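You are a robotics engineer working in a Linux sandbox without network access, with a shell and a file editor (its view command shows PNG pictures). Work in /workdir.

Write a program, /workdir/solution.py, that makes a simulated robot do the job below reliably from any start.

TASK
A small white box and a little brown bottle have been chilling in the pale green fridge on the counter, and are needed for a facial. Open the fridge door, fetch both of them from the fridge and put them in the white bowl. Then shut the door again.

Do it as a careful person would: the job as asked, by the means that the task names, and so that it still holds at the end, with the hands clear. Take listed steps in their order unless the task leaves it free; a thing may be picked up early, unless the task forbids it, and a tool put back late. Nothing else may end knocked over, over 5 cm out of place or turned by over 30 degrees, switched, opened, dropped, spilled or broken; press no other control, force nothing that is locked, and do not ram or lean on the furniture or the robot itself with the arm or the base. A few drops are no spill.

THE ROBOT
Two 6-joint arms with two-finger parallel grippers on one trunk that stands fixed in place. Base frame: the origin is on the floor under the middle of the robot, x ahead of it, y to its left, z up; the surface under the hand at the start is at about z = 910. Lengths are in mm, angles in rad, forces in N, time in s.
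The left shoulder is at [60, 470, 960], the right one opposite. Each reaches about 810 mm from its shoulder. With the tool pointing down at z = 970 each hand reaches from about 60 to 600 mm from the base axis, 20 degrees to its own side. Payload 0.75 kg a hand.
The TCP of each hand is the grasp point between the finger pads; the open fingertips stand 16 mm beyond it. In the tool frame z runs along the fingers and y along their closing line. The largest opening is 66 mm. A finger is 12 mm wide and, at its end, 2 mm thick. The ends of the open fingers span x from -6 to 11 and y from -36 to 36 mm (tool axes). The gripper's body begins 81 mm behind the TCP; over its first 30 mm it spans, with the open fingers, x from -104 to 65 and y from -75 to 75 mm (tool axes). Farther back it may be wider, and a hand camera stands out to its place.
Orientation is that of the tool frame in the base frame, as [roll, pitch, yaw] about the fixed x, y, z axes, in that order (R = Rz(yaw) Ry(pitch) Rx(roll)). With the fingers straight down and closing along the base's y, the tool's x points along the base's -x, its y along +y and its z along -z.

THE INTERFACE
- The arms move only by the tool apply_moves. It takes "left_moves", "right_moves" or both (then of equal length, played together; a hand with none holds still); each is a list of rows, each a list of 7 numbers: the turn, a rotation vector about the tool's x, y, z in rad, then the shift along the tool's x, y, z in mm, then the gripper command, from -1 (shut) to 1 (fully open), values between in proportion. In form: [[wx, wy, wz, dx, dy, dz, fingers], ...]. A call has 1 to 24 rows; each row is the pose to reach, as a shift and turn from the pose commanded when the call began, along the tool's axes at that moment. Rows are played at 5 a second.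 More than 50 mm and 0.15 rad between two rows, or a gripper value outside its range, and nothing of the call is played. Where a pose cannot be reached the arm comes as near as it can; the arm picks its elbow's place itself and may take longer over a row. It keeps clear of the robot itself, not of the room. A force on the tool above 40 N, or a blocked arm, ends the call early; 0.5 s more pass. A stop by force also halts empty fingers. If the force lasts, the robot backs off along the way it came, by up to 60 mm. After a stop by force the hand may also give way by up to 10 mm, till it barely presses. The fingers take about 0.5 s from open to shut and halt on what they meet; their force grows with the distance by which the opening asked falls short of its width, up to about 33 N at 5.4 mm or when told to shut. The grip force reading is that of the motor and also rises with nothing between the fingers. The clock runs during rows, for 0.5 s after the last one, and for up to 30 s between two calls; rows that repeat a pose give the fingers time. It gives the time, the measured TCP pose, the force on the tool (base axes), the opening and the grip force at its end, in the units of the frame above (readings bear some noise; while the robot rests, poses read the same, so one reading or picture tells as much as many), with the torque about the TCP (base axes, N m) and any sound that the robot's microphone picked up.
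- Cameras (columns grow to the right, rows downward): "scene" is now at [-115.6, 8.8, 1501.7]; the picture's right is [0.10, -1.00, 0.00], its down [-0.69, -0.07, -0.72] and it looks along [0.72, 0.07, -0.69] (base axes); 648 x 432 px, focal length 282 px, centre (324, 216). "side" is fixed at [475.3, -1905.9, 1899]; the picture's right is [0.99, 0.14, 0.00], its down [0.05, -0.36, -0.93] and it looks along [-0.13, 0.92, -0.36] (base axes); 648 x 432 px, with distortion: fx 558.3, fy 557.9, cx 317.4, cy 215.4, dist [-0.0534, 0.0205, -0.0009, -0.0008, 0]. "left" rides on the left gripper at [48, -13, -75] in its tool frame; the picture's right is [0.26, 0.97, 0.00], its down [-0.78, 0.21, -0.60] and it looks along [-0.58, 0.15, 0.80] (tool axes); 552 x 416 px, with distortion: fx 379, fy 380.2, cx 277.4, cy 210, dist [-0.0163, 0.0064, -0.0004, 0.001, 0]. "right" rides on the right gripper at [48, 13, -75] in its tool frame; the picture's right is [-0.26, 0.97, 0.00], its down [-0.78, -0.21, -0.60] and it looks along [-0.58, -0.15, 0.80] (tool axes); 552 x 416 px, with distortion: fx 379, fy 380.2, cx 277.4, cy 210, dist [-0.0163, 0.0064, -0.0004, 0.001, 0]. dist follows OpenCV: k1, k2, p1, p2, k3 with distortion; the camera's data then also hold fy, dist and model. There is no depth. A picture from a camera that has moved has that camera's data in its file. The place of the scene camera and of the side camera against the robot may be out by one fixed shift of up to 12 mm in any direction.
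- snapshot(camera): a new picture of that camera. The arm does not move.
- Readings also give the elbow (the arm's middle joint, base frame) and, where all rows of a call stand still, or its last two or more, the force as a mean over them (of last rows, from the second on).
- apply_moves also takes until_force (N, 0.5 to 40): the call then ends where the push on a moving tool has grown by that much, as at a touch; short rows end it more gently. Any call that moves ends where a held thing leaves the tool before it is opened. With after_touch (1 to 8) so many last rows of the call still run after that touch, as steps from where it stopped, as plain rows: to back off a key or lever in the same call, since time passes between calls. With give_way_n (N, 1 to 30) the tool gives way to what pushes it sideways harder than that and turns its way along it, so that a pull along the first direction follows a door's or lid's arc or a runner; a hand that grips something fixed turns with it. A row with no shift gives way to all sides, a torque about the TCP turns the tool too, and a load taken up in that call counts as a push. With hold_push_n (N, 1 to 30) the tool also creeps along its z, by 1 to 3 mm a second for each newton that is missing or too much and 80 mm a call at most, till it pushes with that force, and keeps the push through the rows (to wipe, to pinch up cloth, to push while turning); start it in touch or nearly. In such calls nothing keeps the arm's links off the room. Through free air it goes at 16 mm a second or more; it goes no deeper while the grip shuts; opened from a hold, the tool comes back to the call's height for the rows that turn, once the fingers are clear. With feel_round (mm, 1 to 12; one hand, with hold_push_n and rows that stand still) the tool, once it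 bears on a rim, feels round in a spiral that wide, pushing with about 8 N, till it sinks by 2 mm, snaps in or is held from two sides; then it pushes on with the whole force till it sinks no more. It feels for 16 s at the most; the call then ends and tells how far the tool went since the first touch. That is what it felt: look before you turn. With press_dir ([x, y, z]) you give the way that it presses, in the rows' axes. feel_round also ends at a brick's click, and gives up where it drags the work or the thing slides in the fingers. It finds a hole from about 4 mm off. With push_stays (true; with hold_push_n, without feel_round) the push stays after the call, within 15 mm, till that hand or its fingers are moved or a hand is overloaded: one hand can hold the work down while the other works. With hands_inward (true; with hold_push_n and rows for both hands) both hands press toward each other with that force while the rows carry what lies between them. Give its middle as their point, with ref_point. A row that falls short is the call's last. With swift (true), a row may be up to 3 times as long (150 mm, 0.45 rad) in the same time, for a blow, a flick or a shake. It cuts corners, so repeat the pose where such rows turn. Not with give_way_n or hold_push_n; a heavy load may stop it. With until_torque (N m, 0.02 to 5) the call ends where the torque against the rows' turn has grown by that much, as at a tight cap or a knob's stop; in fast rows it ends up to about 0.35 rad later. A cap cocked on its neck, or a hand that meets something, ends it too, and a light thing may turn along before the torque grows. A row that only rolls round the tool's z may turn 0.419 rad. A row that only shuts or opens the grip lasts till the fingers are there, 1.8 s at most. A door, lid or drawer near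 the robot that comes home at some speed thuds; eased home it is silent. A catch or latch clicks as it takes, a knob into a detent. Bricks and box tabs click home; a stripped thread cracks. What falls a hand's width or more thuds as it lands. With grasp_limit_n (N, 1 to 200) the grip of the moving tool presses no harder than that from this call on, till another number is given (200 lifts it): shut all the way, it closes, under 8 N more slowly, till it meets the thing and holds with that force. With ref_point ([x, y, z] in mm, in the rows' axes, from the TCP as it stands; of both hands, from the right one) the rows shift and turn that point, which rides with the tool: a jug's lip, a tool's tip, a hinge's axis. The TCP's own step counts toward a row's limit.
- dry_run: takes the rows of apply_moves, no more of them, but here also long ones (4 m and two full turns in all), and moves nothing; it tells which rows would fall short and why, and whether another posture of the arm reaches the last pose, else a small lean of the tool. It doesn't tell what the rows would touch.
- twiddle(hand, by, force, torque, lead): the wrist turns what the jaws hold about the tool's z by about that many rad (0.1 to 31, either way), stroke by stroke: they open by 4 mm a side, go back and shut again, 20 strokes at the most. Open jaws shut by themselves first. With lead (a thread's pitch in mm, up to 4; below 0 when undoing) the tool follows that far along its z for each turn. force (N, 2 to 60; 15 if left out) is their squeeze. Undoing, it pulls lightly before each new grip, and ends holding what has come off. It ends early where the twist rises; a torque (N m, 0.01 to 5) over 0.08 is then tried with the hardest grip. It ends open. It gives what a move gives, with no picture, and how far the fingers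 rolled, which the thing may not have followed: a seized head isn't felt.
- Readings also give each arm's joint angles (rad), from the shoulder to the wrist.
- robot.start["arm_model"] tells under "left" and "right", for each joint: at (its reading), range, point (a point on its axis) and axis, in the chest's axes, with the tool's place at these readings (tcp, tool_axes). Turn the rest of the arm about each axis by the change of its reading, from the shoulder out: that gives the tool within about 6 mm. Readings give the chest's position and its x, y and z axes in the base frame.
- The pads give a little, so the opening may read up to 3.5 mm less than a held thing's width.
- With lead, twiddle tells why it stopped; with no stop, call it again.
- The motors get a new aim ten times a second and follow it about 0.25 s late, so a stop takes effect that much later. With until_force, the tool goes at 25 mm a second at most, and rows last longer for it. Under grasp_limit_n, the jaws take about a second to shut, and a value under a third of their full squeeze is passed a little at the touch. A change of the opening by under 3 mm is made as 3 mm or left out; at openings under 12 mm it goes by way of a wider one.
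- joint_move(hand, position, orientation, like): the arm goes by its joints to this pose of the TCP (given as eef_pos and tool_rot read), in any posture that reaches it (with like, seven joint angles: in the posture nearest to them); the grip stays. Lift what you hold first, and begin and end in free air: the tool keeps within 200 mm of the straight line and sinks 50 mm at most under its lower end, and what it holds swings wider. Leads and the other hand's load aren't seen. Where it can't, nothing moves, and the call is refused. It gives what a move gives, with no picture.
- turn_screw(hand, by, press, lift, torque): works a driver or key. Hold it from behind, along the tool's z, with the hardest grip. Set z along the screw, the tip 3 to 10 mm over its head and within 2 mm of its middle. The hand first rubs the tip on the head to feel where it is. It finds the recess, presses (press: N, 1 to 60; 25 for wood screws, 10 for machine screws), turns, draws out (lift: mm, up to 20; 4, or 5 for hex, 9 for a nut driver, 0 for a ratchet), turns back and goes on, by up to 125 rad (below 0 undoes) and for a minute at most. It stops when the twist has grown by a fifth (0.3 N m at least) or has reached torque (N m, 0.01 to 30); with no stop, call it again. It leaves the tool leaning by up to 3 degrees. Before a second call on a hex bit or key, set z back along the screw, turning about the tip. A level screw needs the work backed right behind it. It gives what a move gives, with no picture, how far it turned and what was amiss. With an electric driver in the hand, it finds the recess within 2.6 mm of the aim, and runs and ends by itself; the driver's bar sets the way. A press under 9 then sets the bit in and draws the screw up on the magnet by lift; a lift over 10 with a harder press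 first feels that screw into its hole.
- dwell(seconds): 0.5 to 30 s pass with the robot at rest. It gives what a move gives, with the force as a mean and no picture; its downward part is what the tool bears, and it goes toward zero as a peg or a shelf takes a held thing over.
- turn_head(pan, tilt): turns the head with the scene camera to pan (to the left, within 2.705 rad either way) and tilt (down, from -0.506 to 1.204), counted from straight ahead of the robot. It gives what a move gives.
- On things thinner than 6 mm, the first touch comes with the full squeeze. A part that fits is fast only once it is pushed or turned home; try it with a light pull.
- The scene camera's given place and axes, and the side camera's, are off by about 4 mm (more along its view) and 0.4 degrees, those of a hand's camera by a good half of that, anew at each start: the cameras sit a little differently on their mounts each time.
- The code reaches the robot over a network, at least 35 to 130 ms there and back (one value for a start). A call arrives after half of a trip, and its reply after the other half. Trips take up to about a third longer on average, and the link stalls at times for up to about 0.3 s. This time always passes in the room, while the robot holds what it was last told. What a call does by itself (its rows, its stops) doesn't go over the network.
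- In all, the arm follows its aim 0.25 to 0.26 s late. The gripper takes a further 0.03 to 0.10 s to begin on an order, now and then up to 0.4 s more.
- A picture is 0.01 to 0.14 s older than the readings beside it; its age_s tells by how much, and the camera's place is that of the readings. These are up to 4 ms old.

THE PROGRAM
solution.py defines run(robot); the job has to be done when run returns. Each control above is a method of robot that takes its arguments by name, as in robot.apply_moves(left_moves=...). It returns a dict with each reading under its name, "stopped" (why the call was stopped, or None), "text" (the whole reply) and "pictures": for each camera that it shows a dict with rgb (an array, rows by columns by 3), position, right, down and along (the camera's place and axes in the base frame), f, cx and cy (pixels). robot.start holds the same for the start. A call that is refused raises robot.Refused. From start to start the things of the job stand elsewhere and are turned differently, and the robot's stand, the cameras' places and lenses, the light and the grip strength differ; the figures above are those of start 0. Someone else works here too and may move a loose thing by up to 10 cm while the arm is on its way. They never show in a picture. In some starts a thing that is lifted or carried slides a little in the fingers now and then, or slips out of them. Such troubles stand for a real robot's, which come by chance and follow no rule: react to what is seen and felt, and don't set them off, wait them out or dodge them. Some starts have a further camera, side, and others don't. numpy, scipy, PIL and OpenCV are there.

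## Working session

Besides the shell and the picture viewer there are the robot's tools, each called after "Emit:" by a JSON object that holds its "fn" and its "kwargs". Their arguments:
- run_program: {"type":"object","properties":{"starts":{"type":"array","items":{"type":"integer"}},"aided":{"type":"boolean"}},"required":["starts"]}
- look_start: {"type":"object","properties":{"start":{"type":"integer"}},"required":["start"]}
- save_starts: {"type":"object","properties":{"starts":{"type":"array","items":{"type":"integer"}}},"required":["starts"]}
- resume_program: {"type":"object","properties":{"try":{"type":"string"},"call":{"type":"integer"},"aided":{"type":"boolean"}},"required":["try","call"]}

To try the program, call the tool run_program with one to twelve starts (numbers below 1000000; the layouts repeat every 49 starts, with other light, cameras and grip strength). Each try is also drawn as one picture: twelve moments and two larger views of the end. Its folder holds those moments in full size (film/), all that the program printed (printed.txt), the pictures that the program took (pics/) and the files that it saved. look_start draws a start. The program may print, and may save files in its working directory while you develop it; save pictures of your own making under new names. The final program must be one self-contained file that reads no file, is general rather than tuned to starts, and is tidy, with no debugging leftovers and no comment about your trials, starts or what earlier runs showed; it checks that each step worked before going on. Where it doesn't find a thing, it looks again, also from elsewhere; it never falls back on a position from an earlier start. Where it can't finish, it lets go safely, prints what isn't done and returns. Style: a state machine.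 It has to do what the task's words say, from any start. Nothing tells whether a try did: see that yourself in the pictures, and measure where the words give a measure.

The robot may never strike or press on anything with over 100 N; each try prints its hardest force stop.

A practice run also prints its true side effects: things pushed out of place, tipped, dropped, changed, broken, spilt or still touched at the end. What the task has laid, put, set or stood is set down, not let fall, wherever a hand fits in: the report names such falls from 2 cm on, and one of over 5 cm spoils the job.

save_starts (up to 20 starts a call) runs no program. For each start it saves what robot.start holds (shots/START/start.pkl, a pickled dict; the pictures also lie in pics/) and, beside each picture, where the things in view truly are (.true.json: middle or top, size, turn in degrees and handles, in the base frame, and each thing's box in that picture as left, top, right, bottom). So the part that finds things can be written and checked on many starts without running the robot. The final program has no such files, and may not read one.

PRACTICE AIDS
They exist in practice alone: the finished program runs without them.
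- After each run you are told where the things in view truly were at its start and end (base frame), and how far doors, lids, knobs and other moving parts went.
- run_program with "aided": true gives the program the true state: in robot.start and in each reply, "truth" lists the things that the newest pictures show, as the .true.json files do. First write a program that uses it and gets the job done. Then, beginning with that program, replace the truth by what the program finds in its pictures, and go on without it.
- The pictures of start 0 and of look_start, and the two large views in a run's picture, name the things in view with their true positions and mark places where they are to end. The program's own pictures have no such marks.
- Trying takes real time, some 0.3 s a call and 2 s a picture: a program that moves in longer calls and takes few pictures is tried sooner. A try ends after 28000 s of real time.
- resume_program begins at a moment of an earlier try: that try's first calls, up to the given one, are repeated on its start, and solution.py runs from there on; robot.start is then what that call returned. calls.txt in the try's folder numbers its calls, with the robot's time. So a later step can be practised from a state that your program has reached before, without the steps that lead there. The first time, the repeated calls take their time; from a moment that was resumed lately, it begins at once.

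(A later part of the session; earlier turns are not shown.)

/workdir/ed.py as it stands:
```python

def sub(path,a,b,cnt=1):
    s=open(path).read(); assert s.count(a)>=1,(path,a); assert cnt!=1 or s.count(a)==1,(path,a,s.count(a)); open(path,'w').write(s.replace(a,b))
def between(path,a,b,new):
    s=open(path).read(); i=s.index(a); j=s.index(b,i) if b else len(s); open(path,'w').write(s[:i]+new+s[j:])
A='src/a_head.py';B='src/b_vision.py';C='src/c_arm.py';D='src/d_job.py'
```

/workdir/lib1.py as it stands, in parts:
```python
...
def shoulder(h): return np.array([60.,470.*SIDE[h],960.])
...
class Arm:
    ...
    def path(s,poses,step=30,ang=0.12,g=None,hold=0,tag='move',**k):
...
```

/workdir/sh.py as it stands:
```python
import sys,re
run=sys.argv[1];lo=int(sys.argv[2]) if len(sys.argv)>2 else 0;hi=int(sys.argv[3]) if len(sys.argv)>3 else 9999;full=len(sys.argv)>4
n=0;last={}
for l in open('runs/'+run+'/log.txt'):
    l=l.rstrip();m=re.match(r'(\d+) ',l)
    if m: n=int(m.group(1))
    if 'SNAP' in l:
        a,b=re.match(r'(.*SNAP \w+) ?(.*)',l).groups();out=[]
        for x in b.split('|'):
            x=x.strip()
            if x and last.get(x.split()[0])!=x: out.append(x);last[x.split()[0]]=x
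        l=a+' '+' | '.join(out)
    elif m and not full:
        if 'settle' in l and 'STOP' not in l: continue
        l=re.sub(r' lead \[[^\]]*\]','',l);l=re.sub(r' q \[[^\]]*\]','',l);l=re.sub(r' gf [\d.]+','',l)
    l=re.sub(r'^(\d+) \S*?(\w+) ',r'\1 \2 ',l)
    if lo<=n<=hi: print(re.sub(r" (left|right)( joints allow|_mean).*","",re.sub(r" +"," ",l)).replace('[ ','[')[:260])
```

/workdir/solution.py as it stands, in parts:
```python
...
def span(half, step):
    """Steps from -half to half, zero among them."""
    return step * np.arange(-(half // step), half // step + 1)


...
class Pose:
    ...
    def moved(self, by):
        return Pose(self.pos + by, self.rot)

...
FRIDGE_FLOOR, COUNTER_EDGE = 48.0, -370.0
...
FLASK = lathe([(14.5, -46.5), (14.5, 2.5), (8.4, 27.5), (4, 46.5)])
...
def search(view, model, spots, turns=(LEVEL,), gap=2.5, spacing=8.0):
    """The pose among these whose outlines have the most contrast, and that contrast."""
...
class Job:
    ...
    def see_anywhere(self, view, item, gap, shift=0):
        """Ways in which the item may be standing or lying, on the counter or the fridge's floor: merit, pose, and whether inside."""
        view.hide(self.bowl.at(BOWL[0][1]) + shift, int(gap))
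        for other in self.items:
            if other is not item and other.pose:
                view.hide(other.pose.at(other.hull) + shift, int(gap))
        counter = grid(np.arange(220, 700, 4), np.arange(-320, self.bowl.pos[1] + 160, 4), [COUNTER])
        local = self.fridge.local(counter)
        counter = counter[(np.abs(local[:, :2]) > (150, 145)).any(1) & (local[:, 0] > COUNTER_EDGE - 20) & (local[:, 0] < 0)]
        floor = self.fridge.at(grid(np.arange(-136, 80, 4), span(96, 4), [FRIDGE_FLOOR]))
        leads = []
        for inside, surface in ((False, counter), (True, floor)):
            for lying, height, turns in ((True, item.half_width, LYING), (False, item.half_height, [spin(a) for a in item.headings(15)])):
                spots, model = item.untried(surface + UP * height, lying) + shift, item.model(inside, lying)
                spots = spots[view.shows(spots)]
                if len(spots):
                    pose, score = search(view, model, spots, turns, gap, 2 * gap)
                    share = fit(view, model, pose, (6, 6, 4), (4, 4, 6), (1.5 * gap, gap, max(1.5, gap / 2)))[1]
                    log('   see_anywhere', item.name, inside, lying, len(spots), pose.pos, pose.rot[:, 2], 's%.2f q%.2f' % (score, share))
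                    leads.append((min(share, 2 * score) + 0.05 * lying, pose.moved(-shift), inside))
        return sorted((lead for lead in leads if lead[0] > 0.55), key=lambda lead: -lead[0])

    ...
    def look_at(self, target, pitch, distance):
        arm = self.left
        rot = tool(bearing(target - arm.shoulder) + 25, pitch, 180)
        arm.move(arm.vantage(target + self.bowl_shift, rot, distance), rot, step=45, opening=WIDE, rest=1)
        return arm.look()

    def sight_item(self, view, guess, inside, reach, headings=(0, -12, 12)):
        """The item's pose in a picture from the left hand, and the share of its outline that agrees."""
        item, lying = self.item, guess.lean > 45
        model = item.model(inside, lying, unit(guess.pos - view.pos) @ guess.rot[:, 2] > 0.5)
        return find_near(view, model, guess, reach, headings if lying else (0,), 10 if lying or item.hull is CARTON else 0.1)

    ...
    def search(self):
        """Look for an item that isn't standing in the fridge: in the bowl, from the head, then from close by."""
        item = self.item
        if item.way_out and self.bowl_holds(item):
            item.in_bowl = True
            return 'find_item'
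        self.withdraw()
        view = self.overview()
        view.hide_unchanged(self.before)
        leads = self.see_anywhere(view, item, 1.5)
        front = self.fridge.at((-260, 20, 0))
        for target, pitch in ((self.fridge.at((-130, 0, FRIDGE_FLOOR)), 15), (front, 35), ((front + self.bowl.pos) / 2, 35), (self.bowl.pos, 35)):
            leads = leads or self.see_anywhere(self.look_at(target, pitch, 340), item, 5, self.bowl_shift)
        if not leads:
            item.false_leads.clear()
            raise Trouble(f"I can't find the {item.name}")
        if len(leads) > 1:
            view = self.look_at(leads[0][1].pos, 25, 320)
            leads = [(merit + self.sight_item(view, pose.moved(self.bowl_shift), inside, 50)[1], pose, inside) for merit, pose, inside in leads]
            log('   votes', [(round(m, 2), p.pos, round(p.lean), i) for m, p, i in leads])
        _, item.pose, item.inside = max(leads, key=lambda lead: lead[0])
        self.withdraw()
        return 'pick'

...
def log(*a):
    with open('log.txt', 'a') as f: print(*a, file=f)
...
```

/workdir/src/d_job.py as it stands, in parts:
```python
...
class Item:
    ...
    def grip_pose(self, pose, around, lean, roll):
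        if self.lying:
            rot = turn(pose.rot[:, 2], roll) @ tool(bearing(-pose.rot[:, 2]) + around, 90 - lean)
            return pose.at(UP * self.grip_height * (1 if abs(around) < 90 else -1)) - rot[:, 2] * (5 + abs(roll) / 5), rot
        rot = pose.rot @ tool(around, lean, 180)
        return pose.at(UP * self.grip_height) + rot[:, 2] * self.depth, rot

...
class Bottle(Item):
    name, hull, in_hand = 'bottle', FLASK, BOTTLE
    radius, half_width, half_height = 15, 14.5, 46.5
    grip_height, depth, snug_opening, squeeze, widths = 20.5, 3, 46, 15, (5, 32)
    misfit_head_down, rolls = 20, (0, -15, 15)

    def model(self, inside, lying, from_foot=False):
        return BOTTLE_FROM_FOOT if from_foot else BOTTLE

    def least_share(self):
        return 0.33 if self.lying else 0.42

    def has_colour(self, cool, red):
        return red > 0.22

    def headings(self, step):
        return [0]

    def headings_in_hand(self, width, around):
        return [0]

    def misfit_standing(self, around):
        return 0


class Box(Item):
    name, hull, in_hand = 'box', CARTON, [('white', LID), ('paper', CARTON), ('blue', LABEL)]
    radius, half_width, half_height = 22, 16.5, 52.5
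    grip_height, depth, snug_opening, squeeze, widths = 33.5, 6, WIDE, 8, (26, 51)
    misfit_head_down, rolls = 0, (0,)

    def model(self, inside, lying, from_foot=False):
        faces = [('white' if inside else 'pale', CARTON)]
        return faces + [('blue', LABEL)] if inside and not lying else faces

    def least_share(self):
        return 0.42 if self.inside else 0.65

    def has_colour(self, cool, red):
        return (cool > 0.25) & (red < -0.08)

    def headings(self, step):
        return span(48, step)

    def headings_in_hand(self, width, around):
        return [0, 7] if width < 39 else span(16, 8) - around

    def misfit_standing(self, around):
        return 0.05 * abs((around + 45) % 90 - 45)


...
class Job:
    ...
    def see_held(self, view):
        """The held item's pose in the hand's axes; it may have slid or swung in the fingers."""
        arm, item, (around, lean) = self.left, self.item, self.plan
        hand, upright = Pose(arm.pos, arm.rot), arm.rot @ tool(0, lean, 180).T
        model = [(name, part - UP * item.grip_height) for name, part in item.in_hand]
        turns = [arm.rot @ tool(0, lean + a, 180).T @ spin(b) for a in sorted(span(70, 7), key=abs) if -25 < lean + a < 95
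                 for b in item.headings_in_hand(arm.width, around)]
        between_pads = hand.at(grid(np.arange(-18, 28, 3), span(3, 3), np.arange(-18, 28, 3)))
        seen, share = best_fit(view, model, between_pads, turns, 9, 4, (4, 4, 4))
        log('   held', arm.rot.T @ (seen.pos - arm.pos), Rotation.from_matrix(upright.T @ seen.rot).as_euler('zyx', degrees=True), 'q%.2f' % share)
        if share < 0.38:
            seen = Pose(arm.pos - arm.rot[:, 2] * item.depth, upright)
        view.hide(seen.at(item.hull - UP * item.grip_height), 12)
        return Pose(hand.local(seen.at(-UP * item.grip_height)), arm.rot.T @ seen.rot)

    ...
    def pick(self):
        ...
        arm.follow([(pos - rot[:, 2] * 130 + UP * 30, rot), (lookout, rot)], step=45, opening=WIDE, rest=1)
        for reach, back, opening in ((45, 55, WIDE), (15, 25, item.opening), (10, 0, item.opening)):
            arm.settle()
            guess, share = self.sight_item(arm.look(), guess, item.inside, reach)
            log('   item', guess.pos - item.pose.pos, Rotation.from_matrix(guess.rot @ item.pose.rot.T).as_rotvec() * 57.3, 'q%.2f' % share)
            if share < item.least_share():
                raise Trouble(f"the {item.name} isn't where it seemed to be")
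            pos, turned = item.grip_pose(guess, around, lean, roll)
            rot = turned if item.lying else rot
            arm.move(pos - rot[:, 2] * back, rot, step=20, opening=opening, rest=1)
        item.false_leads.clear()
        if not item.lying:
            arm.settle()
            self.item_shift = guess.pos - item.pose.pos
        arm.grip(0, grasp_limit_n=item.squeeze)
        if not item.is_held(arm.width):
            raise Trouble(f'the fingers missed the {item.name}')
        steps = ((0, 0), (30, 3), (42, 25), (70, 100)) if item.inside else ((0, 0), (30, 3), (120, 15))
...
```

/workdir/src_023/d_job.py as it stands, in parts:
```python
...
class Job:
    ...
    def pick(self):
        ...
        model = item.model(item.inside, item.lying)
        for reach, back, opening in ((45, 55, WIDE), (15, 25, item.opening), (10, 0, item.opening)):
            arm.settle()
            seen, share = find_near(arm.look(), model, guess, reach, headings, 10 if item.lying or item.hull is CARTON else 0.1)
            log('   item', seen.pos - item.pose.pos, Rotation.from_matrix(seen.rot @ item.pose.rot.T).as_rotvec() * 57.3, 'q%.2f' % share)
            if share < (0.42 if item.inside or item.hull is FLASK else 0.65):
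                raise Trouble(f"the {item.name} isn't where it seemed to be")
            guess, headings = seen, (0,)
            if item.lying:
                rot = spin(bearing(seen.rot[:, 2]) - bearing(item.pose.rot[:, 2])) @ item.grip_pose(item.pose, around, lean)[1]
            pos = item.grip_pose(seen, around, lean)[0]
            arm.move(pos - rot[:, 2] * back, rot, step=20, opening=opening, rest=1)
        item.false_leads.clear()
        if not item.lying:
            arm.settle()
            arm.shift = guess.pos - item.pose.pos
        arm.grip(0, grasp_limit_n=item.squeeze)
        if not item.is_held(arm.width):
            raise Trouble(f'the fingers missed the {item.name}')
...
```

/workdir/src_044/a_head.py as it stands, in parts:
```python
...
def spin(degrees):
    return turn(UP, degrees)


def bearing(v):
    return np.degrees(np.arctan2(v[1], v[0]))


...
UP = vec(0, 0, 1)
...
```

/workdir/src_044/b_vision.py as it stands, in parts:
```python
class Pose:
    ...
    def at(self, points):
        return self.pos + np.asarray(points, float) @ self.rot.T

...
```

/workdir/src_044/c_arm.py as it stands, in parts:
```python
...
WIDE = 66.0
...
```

```bash
cd /workdir && cat > /tmp/e.py <<'EOF'
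import sys
sys.path.insert(0,'/workdir')
from ed import *
sub(D, "return pose.at(UP * self.grip_height) + rot[:, 2] * self.depth, rot", "return pose.at(UP * self.grip_height) + rot[:, 2] * self.depth(lean), rot")
sub(D, "    grip_height, depth, snug_opening, squeeze, widths = 20.5, 3, 46, 15, (5, 32)\n    misfit_head_down, rolls = 20, (0, -15, 15)\n",
 "    grip_height, snug_opening, squeeze, widths = 20.5, 46, 15, (5, 32)\n    misfit_head_down, rolls = 20, (0, -15, 15)\n\n"
 "    def depth(self, lean):\n        \"\"\"Steep fingers stop short, so that they hold the collar and not the sloping shoulder.\"\"\"\n        return 3 - 0.4 * max(0, lean - 35)\n")
sub(D, "    grip_height, depth, snug_opening, squeeze, widths = 33.5, 6, WIDE, 8, (26, 51)\n    misfit_head_down, rolls = 0, (0,)\n",
 "    grip_height, snug_opening, squeeze, widths = 33.5, WIDE, 8, (26, 51)\n    misfit_head_down, rolls = 0, (0,)\n\n"
 "    def depth(self, lean):\n        return 6\n")
sub(D, "seen = Pose(arm.pos - arm.rot[:, 2] * item.depth, upright)", "seen = Pose(arm.pos - arm.rot[:, 2] * item.depth(lean), upright)")
sub(D, "            rot = turned if item.lying else rot\n",
 "            if item.lying:\n                rot, guess = turned, Pose(guess.pos, spin(bearing(guess.rot[:, 2]) - bearing(item.pose.rot[:, 2])) @ item.pose.rot)\n")
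EOF
python3 /tmp/e.py && sh mk.sh && cat x9.py && cat mk.sh && python3 sh.py 044_start8 | sed -n 1,200p | cut -c1-170 | grep -n -E "item|plan|!!|==|missed" | head -70
```

```text
class Job(Job):
    def carry(self, poses, step):
        seed = int(abs(self.robot.start['left_eef_pos'][0] * 10 + self.robot.start['right_eef_pos'][1] * 10))
        name, where = SCEN[seed % len(SCEN)]
        for pose in poses:
            key = (self.item.name, self.tries[self.item.name])
            self.cnt = getattr(self, 'cnt', Counter()); self.cnt[key] += 1
            k, frac = where
            if key == (name, 1) and self.cnt[key] == k:
                arm = self.left
                log('   INJECT drop', name, where)
                mid = arm.goal + (pose[0] - arm.goal) * frac
                arm.try_follow([(mid, arm.goal_rot)], step=step)
                if name == 'bottle':
                    arm.try_follow([(mid, turn(arm.goal_rot[:, 1], 14 if seed % 3 else -14) @ arm.goal_rot @ spin(12 * (seed % 5 - 2)))], step=step)
                arm.try_follow([(mid + unit(pose[0] - mid + 1e-3) * 40, arm.goal_rot)], step=step, opening=60)
                arm.try_follow([(arm.goal + UP * 25 - flat(arm.goal_rot[:, 2]) * 25, arm.goal_rot)]); arm.grip(0)
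            _Job.carry(self, [pose], step)
SCEN = [('bottle', w) for w in ((2, 0.8), (3, 0.3), (3, 0.6), (3, 0.9), (5, 0.25))]
cat src/a_head.py src/b_vision.py src/c_arm.py src/d_job.py src/z_dev.py > solution.py
1:== survey
15:== clear_way
17:== open_door
86:== clear_way
88:== open_door
108:== find_item
117:== pick
118: plan bottle merit 6.6 -15.0 32.5 0.0 room 7 stretch 519
121: item [2.1 30.8 -19.9] [4.4 9.1 -0. ] q0.78
124: item [3. 29.3 -15. ] [4. 7.7 -0.1] q0.65
127: item [2.5 28.1 -12.4] [3.4 5.4 -0. ] q0.57
130:== lift
134:== place
143:!! place: the bottle slipped out of the fingers
144:== find_item
153:== search
172:== pick
173: plan bottle merit 7.7 0.0 45.0 0.0 room 16 stretch 429
177: item [-10. 36.3 -13.1] [3.1 13.8 5.8] q0.59
180: item [-13.8 34.4 -9.8] [-1.3 14.7 9.6] q0.55
183: item [-15.3 33.3 -8.2] [1.3 22.8 21.3] q0.50
186:!! pick: the fingers missed the bottle
187:== find_item
197:== search
```

```bash
cd /workdir && sh mk.sh && cat x9.py >> solution.py && tail -30 src/z_dev.py && python3 -c "import solution"
```

```text
class Spy:
    def __init__(s, robot):
        s.robot = robot; s.start = robot.start; s.Refused = robot.Refused; s.n = 0; s.last = robot.start; s.job = None
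    def __getattr__(s, name):
        def call(**k):
            r = getattr(s.robot, name)(**k); s.n += 1; tag = caller()
            for x in r.get('truth', []) or []:
                if x['name'] in NAMES: TR[NAMES[x['name']]] = x
            if name == 'snapshot':
                d = dict(r); d['arms'] = {h: (np.array(s.last[h + '_eef_pos']), Rotation.from_euler('xyz', s.last[h + '_tool_rot']).as_matrix(), s.last[h + '_grip_width'], s.last[h + '_joint angles']) for h in ('left', 'right')}
                d['TR'] = dict(TR); d['n'] = s.n
                with open('log.pkl', 'ab') as f: pickle.dump((tag, k['camera'], d), f)
                log(s.n, tag, 'SNAP', k['camera'], *['%s %s %s %s|' % (n, [int(c) for c in x['centre']], x.get('yaw', x.get('now')), x.get('tilt', '') or '') for n, x in TR.items()])
            else:
                s.last = r
                hs = [k['hand']] if 'hand' in k else [h for h in ('left', 'right') if h + '_moves' in k]
                extra = [l[:160] for l in r['text'].split('\n') if not l.startswith((*[h + k for h in ('left', 'right') for k in ('_eef', '_tool', '_contact', '_moment', '_grip', '_finger', '_joint', '_elbow', ' joints allow', '_mean')], 'chest', 'head', 'time_s', 'truth', 'stops so', 'stopped in'))]
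                for h in hs:
                    a = getattr(s.job, h); p = np.array(r[h + '_eef_pos'])
                    log(s.n, tag, h[0], 't%.0f' % r['time_s'], 'at', p, 'err', p - a.goal, 'lead', a.lead, 'F', np.array(r[h + '_contact_force']), 'w', r[h + '_grip_width'], 'gf', r[h + '_finger_force'], 'q', np.round(r[h + '_joint angles'], 2).tolist(), ('STOP ' + r['stopped'][:110]) if r['stopped'] else '', *extra)
            return r
        return call
_Job = Job
class Job(_Job):
    def __init__(s, robot):
        robot.job = s
        _Job.__init__(s, robot)
_run = run
def run(robot):
    _run(Spy(robot))
```

Emit:
{"fn": "run_program", "kwargs": {"starts": [8,32,15,21], "aided": true}}

```text
start 8: the program ran to its end; ended at 262 s after 213 calls; force stops 0; side effects: none; picture: runs/045_start8/film.png
truly, at the start (base frame, mm): skincare fridge door middle [563.0, 51.0, 1070.0], turned to 0.0 degrees (shut 0.0, open 115.0); manicure soak bowl middle [520.0, 339.0, 938.0], turned 76.0 degrees; cooling globe middle [500.0, 510.0, 972.0], turned 90.0 degrees
truly, at the end (base frame, mm): skincare fridge door middle [561.0, 53.0, 1070.0], turned to 0.0 degrees (shut 0.0, open 115.0); lavender oil bottle middle [532.0, 343.0, 960.0], turned -86.0 degrees; manicure soak bowl middle [520.0, 339.0, 938.0], turned 76.0 degrees; eye gel box middle [498.0, 336.0, 966.0], turned 100.0 degrees; cooling globe middle [500.0, 510.0, 972.0], turned 90.0 degrees; coconut oil bottle middle [530.0, 610.0, 979.0], turned -90.0 degrees; almond oil bottle middle [530.0, 710.0, 979.0], turned -90.0 degrees; cooling globe middle [620.0, 510.0, 972.0], turned 90.0 degrees
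truly, parts that move: skincare fridge door turns from 0 (shut) to 115 (open) degrees: 0 at the start, 0 to 94.6 on the way, 0 at the end; jade roller stone turns from 0 (shut) to 360 (open) degrees: 1.6 at the start, 1.6 to 1.6 on the way, 1.6 at the end; skincare fridge power switch turns from -10 (shut) to 10 (open) degrees: -10 at the start, -10 to -10 on the way, -10 at the end; massage oil warmer power switch turns from -10 (shut) to 10 (open) degrees: -10 at the start, -10 to -10 on the way, -10 at the end
place: the bottle slipped out of the fingers
Both are in the bowl and the door is shut.

start 32: the program ran to its end; ended at 238 s after 193 calls; force stops 0; side effects: none; picture: runs/045_start32/film.png
truly, at the start (base frame, mm): skincare fridge door middle [463.0, -49.0, 1070.0], turned to 0.0 degrees (shut 0.0, open 115.0); manicure soak bowl middle [382.0, 193.0, 938.0], turned -5.0 degrees; skincare fridge middle [620.0, -50.0, 1065.0], turned -90.0 degrees; jade roller middle [550.0, 233.0, 918.0], turned 180.0 degrees; cooling globe middle [400.0, 410.0, 972.0], turned 90.0 degrees; jade roller stone middle [550.0, 295.0, 921.0], turned to 1.6 degrees (shut 0.0, open 360.0)
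truly, at the end (base frame, mm): skincare fridge door middle [462.0, -50.0, 1070.0], turned to 0.0 degrees (shut 0.0, open 115.0); lavender oil bottle middle [404.0, 185.0, 960.0], turned 142.0 degrees; manicure soak bowl middle [382.0, 193.0, 938.0], turned -5.0 degrees; eye gel box middle [365.0, 195.0, 966.0], turned 77.0 degrees; coconut oil bottle middle [430.0, 510.0, 979.0], turned -90.0 degrees; cooling globe middle [400.0, 410.0, 972.0], turned 90.0 degrees; almond oil bottle middle [430.0, 610.0, 979.0], turned -90.0 degrees; cooling globe middle [520.0, 410.0, 972.0], turned 90.0 degrees; teal wax pot middle [400.0, 730.0, 954.0], turned 90.0 degrees; jade roller stone middle [550.0, 295.0, 921.0], turned to 1.6 degrees (shut 0.0, open 360.0); skincare fridge power switch middle [530.0, -189.0, 960.0], turned to -10.0 degrees (shut -10.0, open 10.0)
truly, parts that move: skincare fridge door turns from 0 (shut) to 115 (open) degrees: 0 at the start, 0 to 97.6 on the way, 0 at the end; jade roller stone turns from 0 (shut) to 360 (open) degrees: 1.6 at the start, 1.6 to 1.6 on the way, 1.6 at the end; skincare fridge power switch turns from -10 (shut) to 10 (open) degrees: -10 at the start, -10 to -10 on the way, -10 at the end; massage oil warmer power switch turns from -10 (shut) to 10 (open) degrees: -10 at the start, -10 to -10 on the way, -10 at the end
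place: the bottle slipped out of the fingers
Both are in the bowl and the door is shut.

start 15: the program ran to its end; ended at 270 s after 227 calls; force stops 0; side effects: none; picture: runs/045_start15/film.png
truly, at the start (base frame, mm): skincare fridge door middle [513.0, -49.0, 1070.0], turned to 0.0 degrees (shut 0.0, open 115.0); manicure soak bowl middle [378.0, 132.0, 938.0], turned 133.0 degrees; coconut oil bottle middle [480.0, 510.0, 979.0], turned -90.0 degrees; cooling globe middle [450.0, 410.0, 972.0], turned 90.0 degrees; almond oil bottle middle [480.0, 610.0, 979.0], turned -90.0 degrees; cooling globe middle [570.0, 410.0, 972.0], turned 90.0 degrees; teal wax pot middle [450.0, 730.0, 954.0], turned 90.0 degrees; skincare fridge power switch middle [580.0, -189.0, 960.0], turned to -10.0 degrees (shut -10.0, open 10.0); jade roller stone middle [600.0, 295.0, 921.0], turned to 1.6 degrees (shut 0.0, open 360.0); skincare fridge middle [670.0, -50.0, 1065.0], turned -90.0 degrees; massage oil warmer power switch middle [676.0, 555.0, 945.0], turned to -10.0 degrees (shut -10.0, open 10.0)
truly, at the end (base frame, mm): skincare fridge door middle [508.0, -45.0, 1070.0], turned to 0.0 degrees (shut 0.0, open 115.0); lavender oil bottle middle [374.0, 138.0, 930.0], turned 99.0 degrees; manicure soak bowl middle [373.0, 138.0, 938.0], turned 131.0 degrees; eye gel box middle [324.0, 154.0, 978.0], turned 68.0 degrees; cooling globe middle [450.0, 410.0, 972.0], turned 90.0 degrees; coconut oil bottle middle [480.0, 510.0, 979.0], turned -90.0 degrees; almond oil bottle middle [480.0, 610.0, 979.0], turned -90.0 degrees; cooling globe middle [570.0, 410.0, 972.0], turned 90.0 degrees; teal wax pot middle [450.0, 730.0, 954.0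], turned 90.0 degrees
truly, parts that move: skincare fridge door turns from 0 (shut) to 115 (open) degrees: 0 at the start, 0 to 96.5 on the way, 0 at the end; skincare fridge power switch turns from -10 (shut) to 10 (open) degrees: -10 at the start, -10 to -10 on the way, -10 at the end; jade roller stone turns from 0 (shut) to 360 (open) degrees: 1.6 at the start, 1.6 to 1.6 on the way, 1.6 at the end; massage oil warmer power switch turns from -10 (shut) to 10 (open) degrees: -10 at the start, -10 to -10 on the way, -10 at the end
place: the bottle slipped out of the fingers
lift: the box slipped out of the fingers
Both are in the bowl and the door is shut.

start 21: the program ran to its end; ended at 331 s after 269 calls; force stops 0; side effects: lavender oil was dropped, not set down; lavender oil bottle was let fall 10 cm into its place; picture: runs/045_start21/film.png
truly, at the start (base frame, mm): skincare fridge door middle [463.0, -49.0, 1070.0], turned to 0.0 degrees (shut 0.0, open 115.0); manicure soak bowl middle [428.0, 245.0, 938.0], turned 172.0 degrees; coconut oil bottle middle [430.0, 510.0, 979.0], turned -90.0 degrees; cooling globe middle [400.0, 410.0, 972.0], turned 90.0 degrees; almond oil bottle middle [430.0, 610.0, 979.0], turned -90.0 degrees; cooling globe middle [520.0, 410.0, 972.0], turned 90.0 degrees; teal wax pot middle [400.0, 730.0, 954.0], turned 90.0 degrees; jade roller stone middle [550.0, 295.0, 921.0], turned to 1.6 degrees (shut 0.0, open 360.0); massage oil warmer power switch middle [626.0, 555.0, 945.0], turned to -10.0 degrees (shut -10.0, open 10.0); jade roller middle [550.0, 233.0, 918.0], turned 180.0 degrees; massage oil warmer middle [680.0, 550.0, 965.0], turned -90.0 degrees
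truly, at the end (base frame, mm): skincare fridge door middle [316.0, -184.0, 1070.0], turned to 96.9 degrees (shut 0.0, open 115.0); lavender oil bottle middle [467.0, 135.0, 924.0], turned -70.0 degrees; manicure soak bowl middle [435.0, 284.0, 938.0], turned 179.0 degrees; eye gel box middle [458.0, 287.0, 966.0], turned 91.0 degrees; coconut oil bottle middle [430.0, 510.0, 979.0], turned -90.0 degrees; cooling globe middle [400.0, 410.0, 972.0], turned 90.0 degrees; almond oil bottle middle [430.0, 610.0, 979.0], turned -90.0 degrees; cooling globe middle [520.0, 410.0, 972.0], turned 90.0 degrees; teal wax pot middle [400.0, 730.0, 954.0], turned 90.0 degrees; jade roller stone middle [550.0, 295.0, 921.0], turned to 1.6 degrees (shut 0.0, open 360.0)
truly, parts that move: skincare fridge door turns from 0 (shut) to 115 (open) degrees: 0 at the start, 0 to 97.2 on the way, 96.9 at the end; jade roller stone turns from 0 (shut) to 360 (open) degrees: 1.6 at the start, 1.6 to 1.6 on the way, 1.6 at the end; massage oil warmer power switch turns from -10 (shut) to 10 (open) degrees: -10 at the start, -10 to -10 on the way, -10 at the end; top right warming counter drawer slides from 0 (shut) to 475 (open) mm: 0 at the start, 0 to 0 on the way, 0 at the end
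place: the bottle slipped out of the fingers
pick: the bottle isn't where it seemed to be
pick: the bottle isn't where it seemed to be
search: I can't find the bottle
pick: the bottle isn't where it seemed to be
pick: the bottle isn't where it seemed to be
Not done: the bottle is not in the bowl; the door may not be shut
```

```bash
cd /workdir && python3 sh.py 045_start21 | cut -c1-190 | awk '/INJECT/{f=1} f' | grep -v -E "^[0-9]+ .* (l|r) t[0-9]" | head -90
```

```text
 INJECT drop bottle (5, 0.25)
!! place: the bottle slipped out of the fingers
== find_item
90 overview SNAP scene door [315, -185, 1070] 97.2 | bottle [467, 135, 924] -70.0 90
 see_bowl [430.5 239.8 910. ] q0.85 s0.66
 see_cabinet [620.4 -54.5 910. ] -0.6 q0.88 s0.56
 see_in_fridge bottle [587.6 -138.1 1004.5] s0.16
 see_in_fridge box [500.2 -74.3 1010.5] s0.60
== search
92 overview SNAP scene 
 see_bowl [430.3 239.3 910. ] q0.87 s0.53
93 look SNAP left 
 spot_bowl [-2.6 -0.1 -0.1] [0.5 0.1 -0. ] q1.00
 marks bottle 0
96 overview SNAP scene 
 see_anywhere bottle False True 774 [440. 128. 924.5] [-0.7 -0.7 0. ] s0.30 q0.56
 see_anywhere bottle False False 760 [384. 108. 956.5] [0. 0. 1.] s0.29 q0.47
 see_anywhere bottle True True 715 [541.3 42.3 972.5] [-1. 0.3 0. ] s0.10 q0.22
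 see_anywhere bottle True False 438 [489.3 42.8 1004.5] [0. 0. 1.] s0.02 q0.17
== pick
 plan bottle merit 7.7 0.0 45.0 0.0 room 16 stretch 536
102 look SNAP left 
 item [-3.3 -1.4 -0.5] [-7.7 8.9 -0.7] q0.55
106 look SNAP left 
 item [-5.9 -2.8 -0.4] [-12.2 0.8 14.3] q0.43
110 look SNAP left 
 item [-9.9 -1.6 -0.8] [-6.3 9.3 26.8] q0.29
!! pick: the bottle isn't where it seemed to be
== find_item
115 overview SNAP scene 
 see_bowl [430.6 239.8 910. ] q0.85 s0.66
 see_cabinet [620.5 -54.5 910. ] -0.5 q0.87 s0.55
 see_in_fridge bottle [587.8 -138.2 1004.5] s0.16
 see_in_fridge box [500.4 -74.4 1010.5] s0.60
== search
117 overview SNAP scene 
 see_bowl [430.2 239.2 910. ] q0.87 s0.53
118 look SNAP left 
 spot_bowl [-2.2 -0.2 0.2] [0.5 0.3 0. ] q1.00
 marks bottle 0
121 overview SNAP scene 
 see_anywhere bottle False True 471 [480. 136. 924.5] [1. 0.3 0. ] s0.24 q0.69
 see_anywhere bottle False False 761 [384. 108. 956.5] [0. 0. 1.] s0.29 q0.50
 see_anywhere bottle True True 737 [545.4 42.2 972.5] [-1. 0.3 0. ] s0.10 q0.21
 see_anywhere bottle True False 500 [493.4 42.6 1004.5] [0. 0. 1.] s0.03 q0.17
123 look SNAP left 
 see_anywhere bottle False True 2507 [593.8 -232.2 924.7] [-0.7 0.7 0. ] s0.16 q0.17
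 see_anywhere bottle False False 2727 [441.8 -64.2 956.7] [0. 0. 1.] s0.08 q0.07
 see_anywhere bottle True True 1993 [667. 12.9 972.7] [1. 0. 0.] s0.27 q0.30
 see_anywhere bottle True False 2084 [603.2 29.5 1004.7] [0. 0. 1.] s0.20 q0.20
125 look SNAP left 
 see_anywhere bottle False True 5577 [229.8 -12.2 924.7] [-0.5 -0.9 0. ] s0.19 q0.25
 see_anywhere bottle False False 4909 [233.8 -4.2 956.7] [0. 0. 1.] s0.23 q0.21
 see_anywhere bottle True True 224 [483.3 42.6 972.7] [-1. 0. 0.] s0.09 q0.11
 see_anywhere bottle True False 37 [487.1 26.5 1004.7] [0. 0. 1.] s0.01 q0.00
127 look SNAP left 
 see_anywhere bottle False True 5479 [477.8 119.8 924.7] [0.7 0.7 0. ] s0.36 q0.31
 see_anywhere bottle False False 4814 [461.8 151.8 956.7] [0. 0. 1.] s0.32 q0.23
 see_anywhere bottle True True 458 [531. 10.1 972.7] [-0.7 0.7 0. ] s0.11 q0.08
 see_anywhere bottle True False 226 [483.3 42.6 1004.7] [0. 0. 1.] s0.05 q0.02
129 look SNAP left 
 see_anywhere bottle False True 3995 [505.8 151.8 924.7] [-0.9 -0.5 0. ] s0.28 q0.60
 see_anywhere bottle False False 3884 [501.8 283.8 956.7] [0. 0. 1.] s0.17 q0.23
 see_anywhere bottle True True 678 [483. 10.6 972.7] [-1. 0.3 0. ] s0.04 q0.08
 see_anywhere bottle True False 214 [483.2 34.6 1004.7] [0. 0. 1.] s0.00 q0.00
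== pick
 plan bottle merit -21.0 -5.0 55.0 0.0 room 2 stretch 488
134 look SNAP left 
 item [14.6 36.2 9.6] [-6.2 -0.1 11.8] q0.27
!! pick: the bottle isn't where it seemed to be
== find_item
139 overview SNAP scene 
 see_bowl [430.6 239.8 910. ] q0.85 s0.66
 see_cabinet [620.6 -54.5 910. ] -0.5 q0.88 s0.56
 see_in_fridge bottle [587.9 -138.2 1004.5] s0.16
 see_in_fridge box [500.4 -74.5 1010.5] s0.60
== search
141 overview SNAP scene door [316, -185, 1070] 97.2
 see_bowl [430.2 239.2 910. ] q0.87 s0.53
142 look SNAP left 
 spot_bowl [-2.3 -0.2 -0.1] [0.6 0.2 0. ] q1.00
 marks bottle 0
145 overview SNAP scene 
 see_anywhere bottle False True 293 [500. 108. 924.5] [0.3 1. 0. ] s0.19 q0.41
 see_anywhere bottle False False 798 [384. 108. 956.5] [0. 0. 1.] s0.29 q0.50
 see_anywhere bottle True True 736 [541.4 42.2 972.5] [-1. 0.3 0. ] s0.10 q0.20
 see_anywhere bottle True False 500 [493.4 42.6 1004.5] [0. 0. 1.] s0.03 q0.17
147 look SNAP left 
 see_anywhere bottle False True 2550 [597.7 -224.2 924.4] [-0.9 0.5 0. ] s0.16 q0.19
 see_anywhere bottle False False 2744 [441.7 -68.2 956.4] [0. 0. 1.] s0.08 q0.08
```

View /workdir/runs/045_start15/film.png

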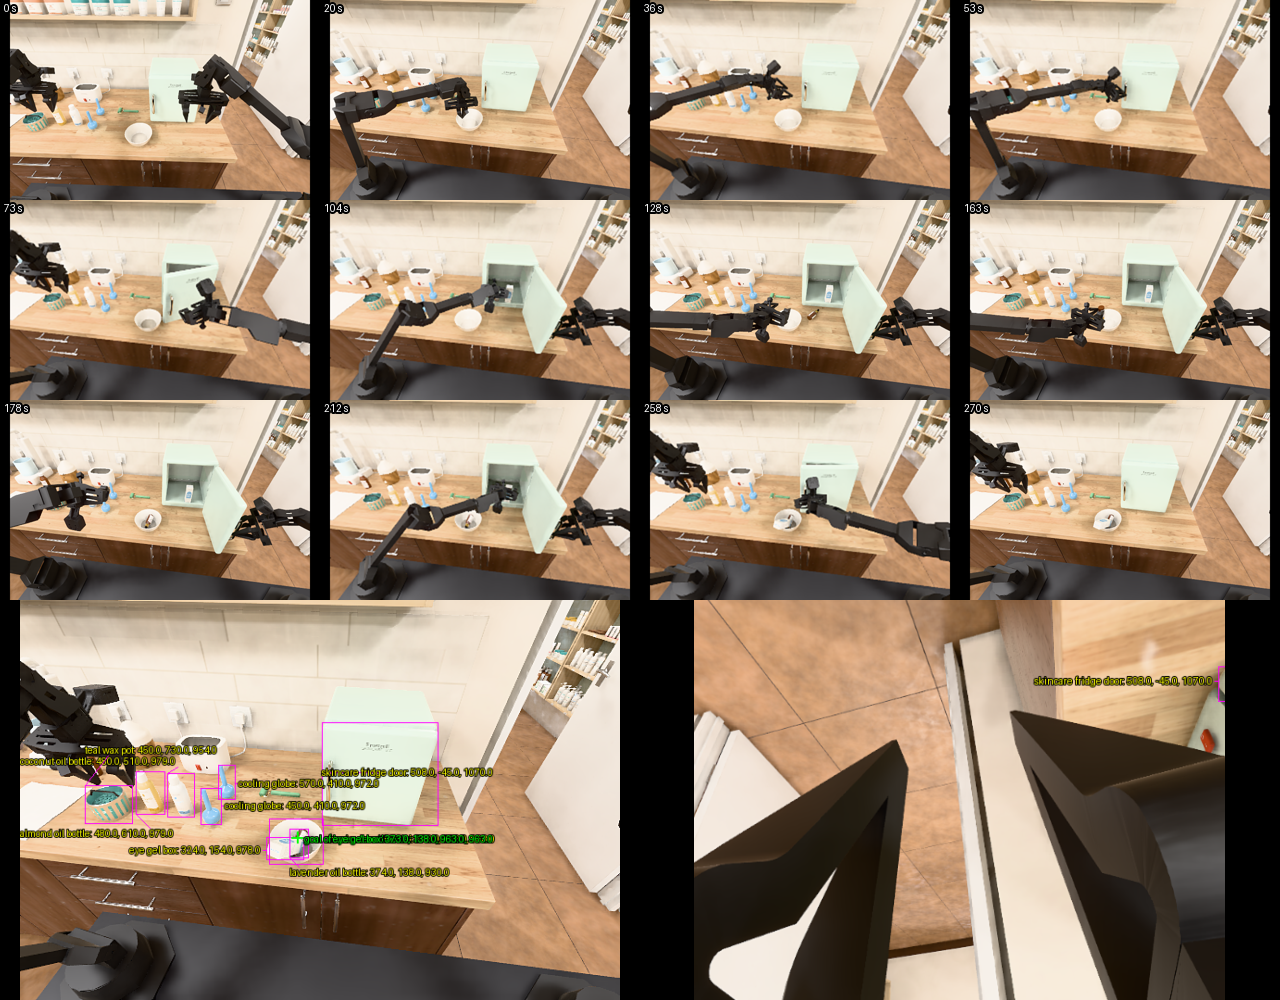

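```bash
cd /workdir && cat pk.py && python3 pk.py 045_start21:96,102,106,110,129,134
```

```text
import pickle,sys,cv2,numpy as np
def load(run):
    out=[]
    with open('runs/'+run+'/log.pkl','rb') as f:
        while True:
            try: out.append(pickle.load(f))
            except EOFError: return out
if __name__=='__main__':
    ims=[]
    for a in sys.argv[1:]:
        run,ns=a.split(':'); L=load(run)
        for n in ns.split(','):
            tag,cam,d=next(x for x in L if x[2]['n']==int(n))
            im=cv2.resize(np.asarray(d['pictures'][cam]['rgb'])[:,:,::-1].copy(),(460,330),interpolation=cv2.INTER_AREA)
            cv2.putText(im,run[4:]+' '+n,(4,16),0,0.5,(0,0,255),1); ims.append(im)
    while len(ims)%3: ims.append(ims[0]*0)
    cv2.imwrite('m.png',np.vstack([np.hstack(ims[i:i+3]) for i in range(0,len(ims),3)]))
```

View /workdir/m.png

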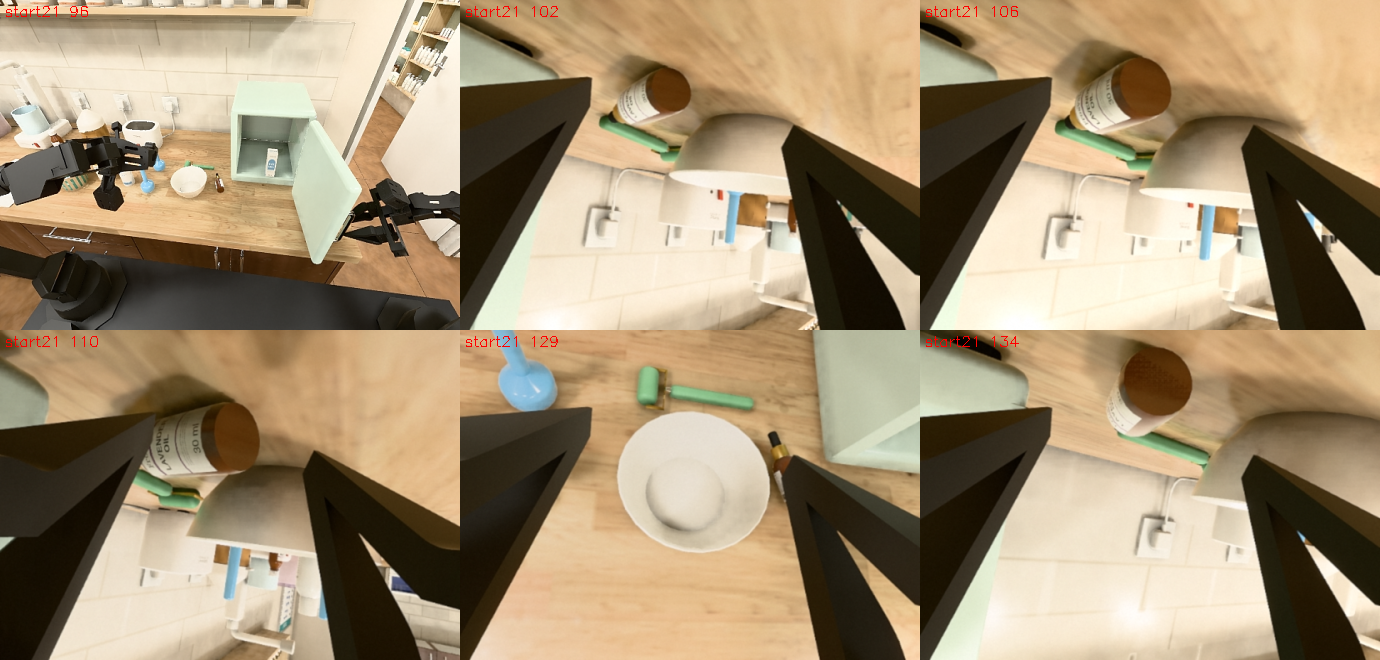

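```bash
cd /workdir && cat > /tmp/e.py <<'EOF'
import sys
sys.path.insert(0,'/workdir')
from ed import *
sub(D, """                    leads.append((min(share, 2 * score) + 0.05 * lying, pose.moved(-shift), inside))
""", """                    poses = [pose]
                    if lying and item.hull is FLASK:
                        near = spots[np.linalg.norm(spots - pose.pos, axis=1) < 50]
                        end_for_end = [spin(180 + a) @ pose.rot for a in span(45, 15)]
                        poses.append(search(view, model, near, end_for_end, gap, 2 * gap)[0])
                    leads += [(min(share, 2 * score) + 0.05 * lying, pose.moved(-shift), inside) for pose in poses]
""")
sub(D, """        front = self.fridge.at((-260, 20, 0))
        for target, pitch in ((self.fridge.at((-130, 0, FRIDGE_FLOOR)), 15), (front, 35),""",
"""        sill, front = self.fridge.at((-130, 0, FRIDGE_FLOOR)), self.fridge.at((-260, 20, 0))
        for target, pitch in ((sill, 15), (front, 35),""")
sub(D, """            view = self.look_at(leads[0][1].pos, 25, 320)
""", """            _, pose, inside = leads[0]
            view = self.look_at(sill, 15, 340) if inside else self.look_at(pose.pos, 25, 320)
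""")
sub(D, "@ guess.rot[:, 2] > 0.5)", "@ guess.rot[:, 2] > 0.6)")
sub(D, "log('   votes', [(round(m, 2), p.pos, round(p.lean), i) for m, p, i in leads])", "log('   votes', *[x for m, p, i in leads for x in ('%.2f' % m, p.pos, p.rot[:, 2], i, '|')])")
EOF
python3 /tmp/e.py && sh mk.sh && cat x9.py >> solution.py && python3 -c "import solution" && cat x4.py
```

```text
class Job(Job):
    def carry(self, poses, step):
        seed = int(abs(self.robot.start['left_eef_pos'][0] * 10 + self.robot.start['right_eef_pos'][1] * 10))
        name, where = SCEN[seed % len(SCEN)]
        for pose in poses:
            key = (self.item.name, self.tries[self.item.name])
            self.cnt = getattr(self, 'cnt', Counter()); self.cnt[key] += 1
            k, frac = where
            if key == (name, 1) and self.cnt[key] == k:
                arm = self.left
                log('   INJECT drop', name, where)
                mid = arm.goal + (pose[0] - arm.goal) * frac
                arm.try_follow([(mid, arm.goal_rot)], step=step)
                if name == 'bottle':
                    arm.try_follow([(mid, turn(arm.goal_rot[:, 1], 14 if seed % 3 else -14) @ arm.goal_rot @ spin(12 * (seed % 5 - 2)))], step=step)
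                arm.try_follow([(mid + unit(pose[0] - mid + 1e-3) * 40, arm.goal_rot)], step=step, opening=60)
                arm.try_follow([(arm.goal + UP * 25 - flat(arm.goal_rot[:, 2]) * 25, arm.goal_rot)]); arm.grip(0)
            _Job.carry(self, [pose], step)
SCEN = [(n, w) for n in ('bottle', 'box') for w in ((2, 0.8), (3, 0.5), (3, 0.9), (5, 0.4))]
```

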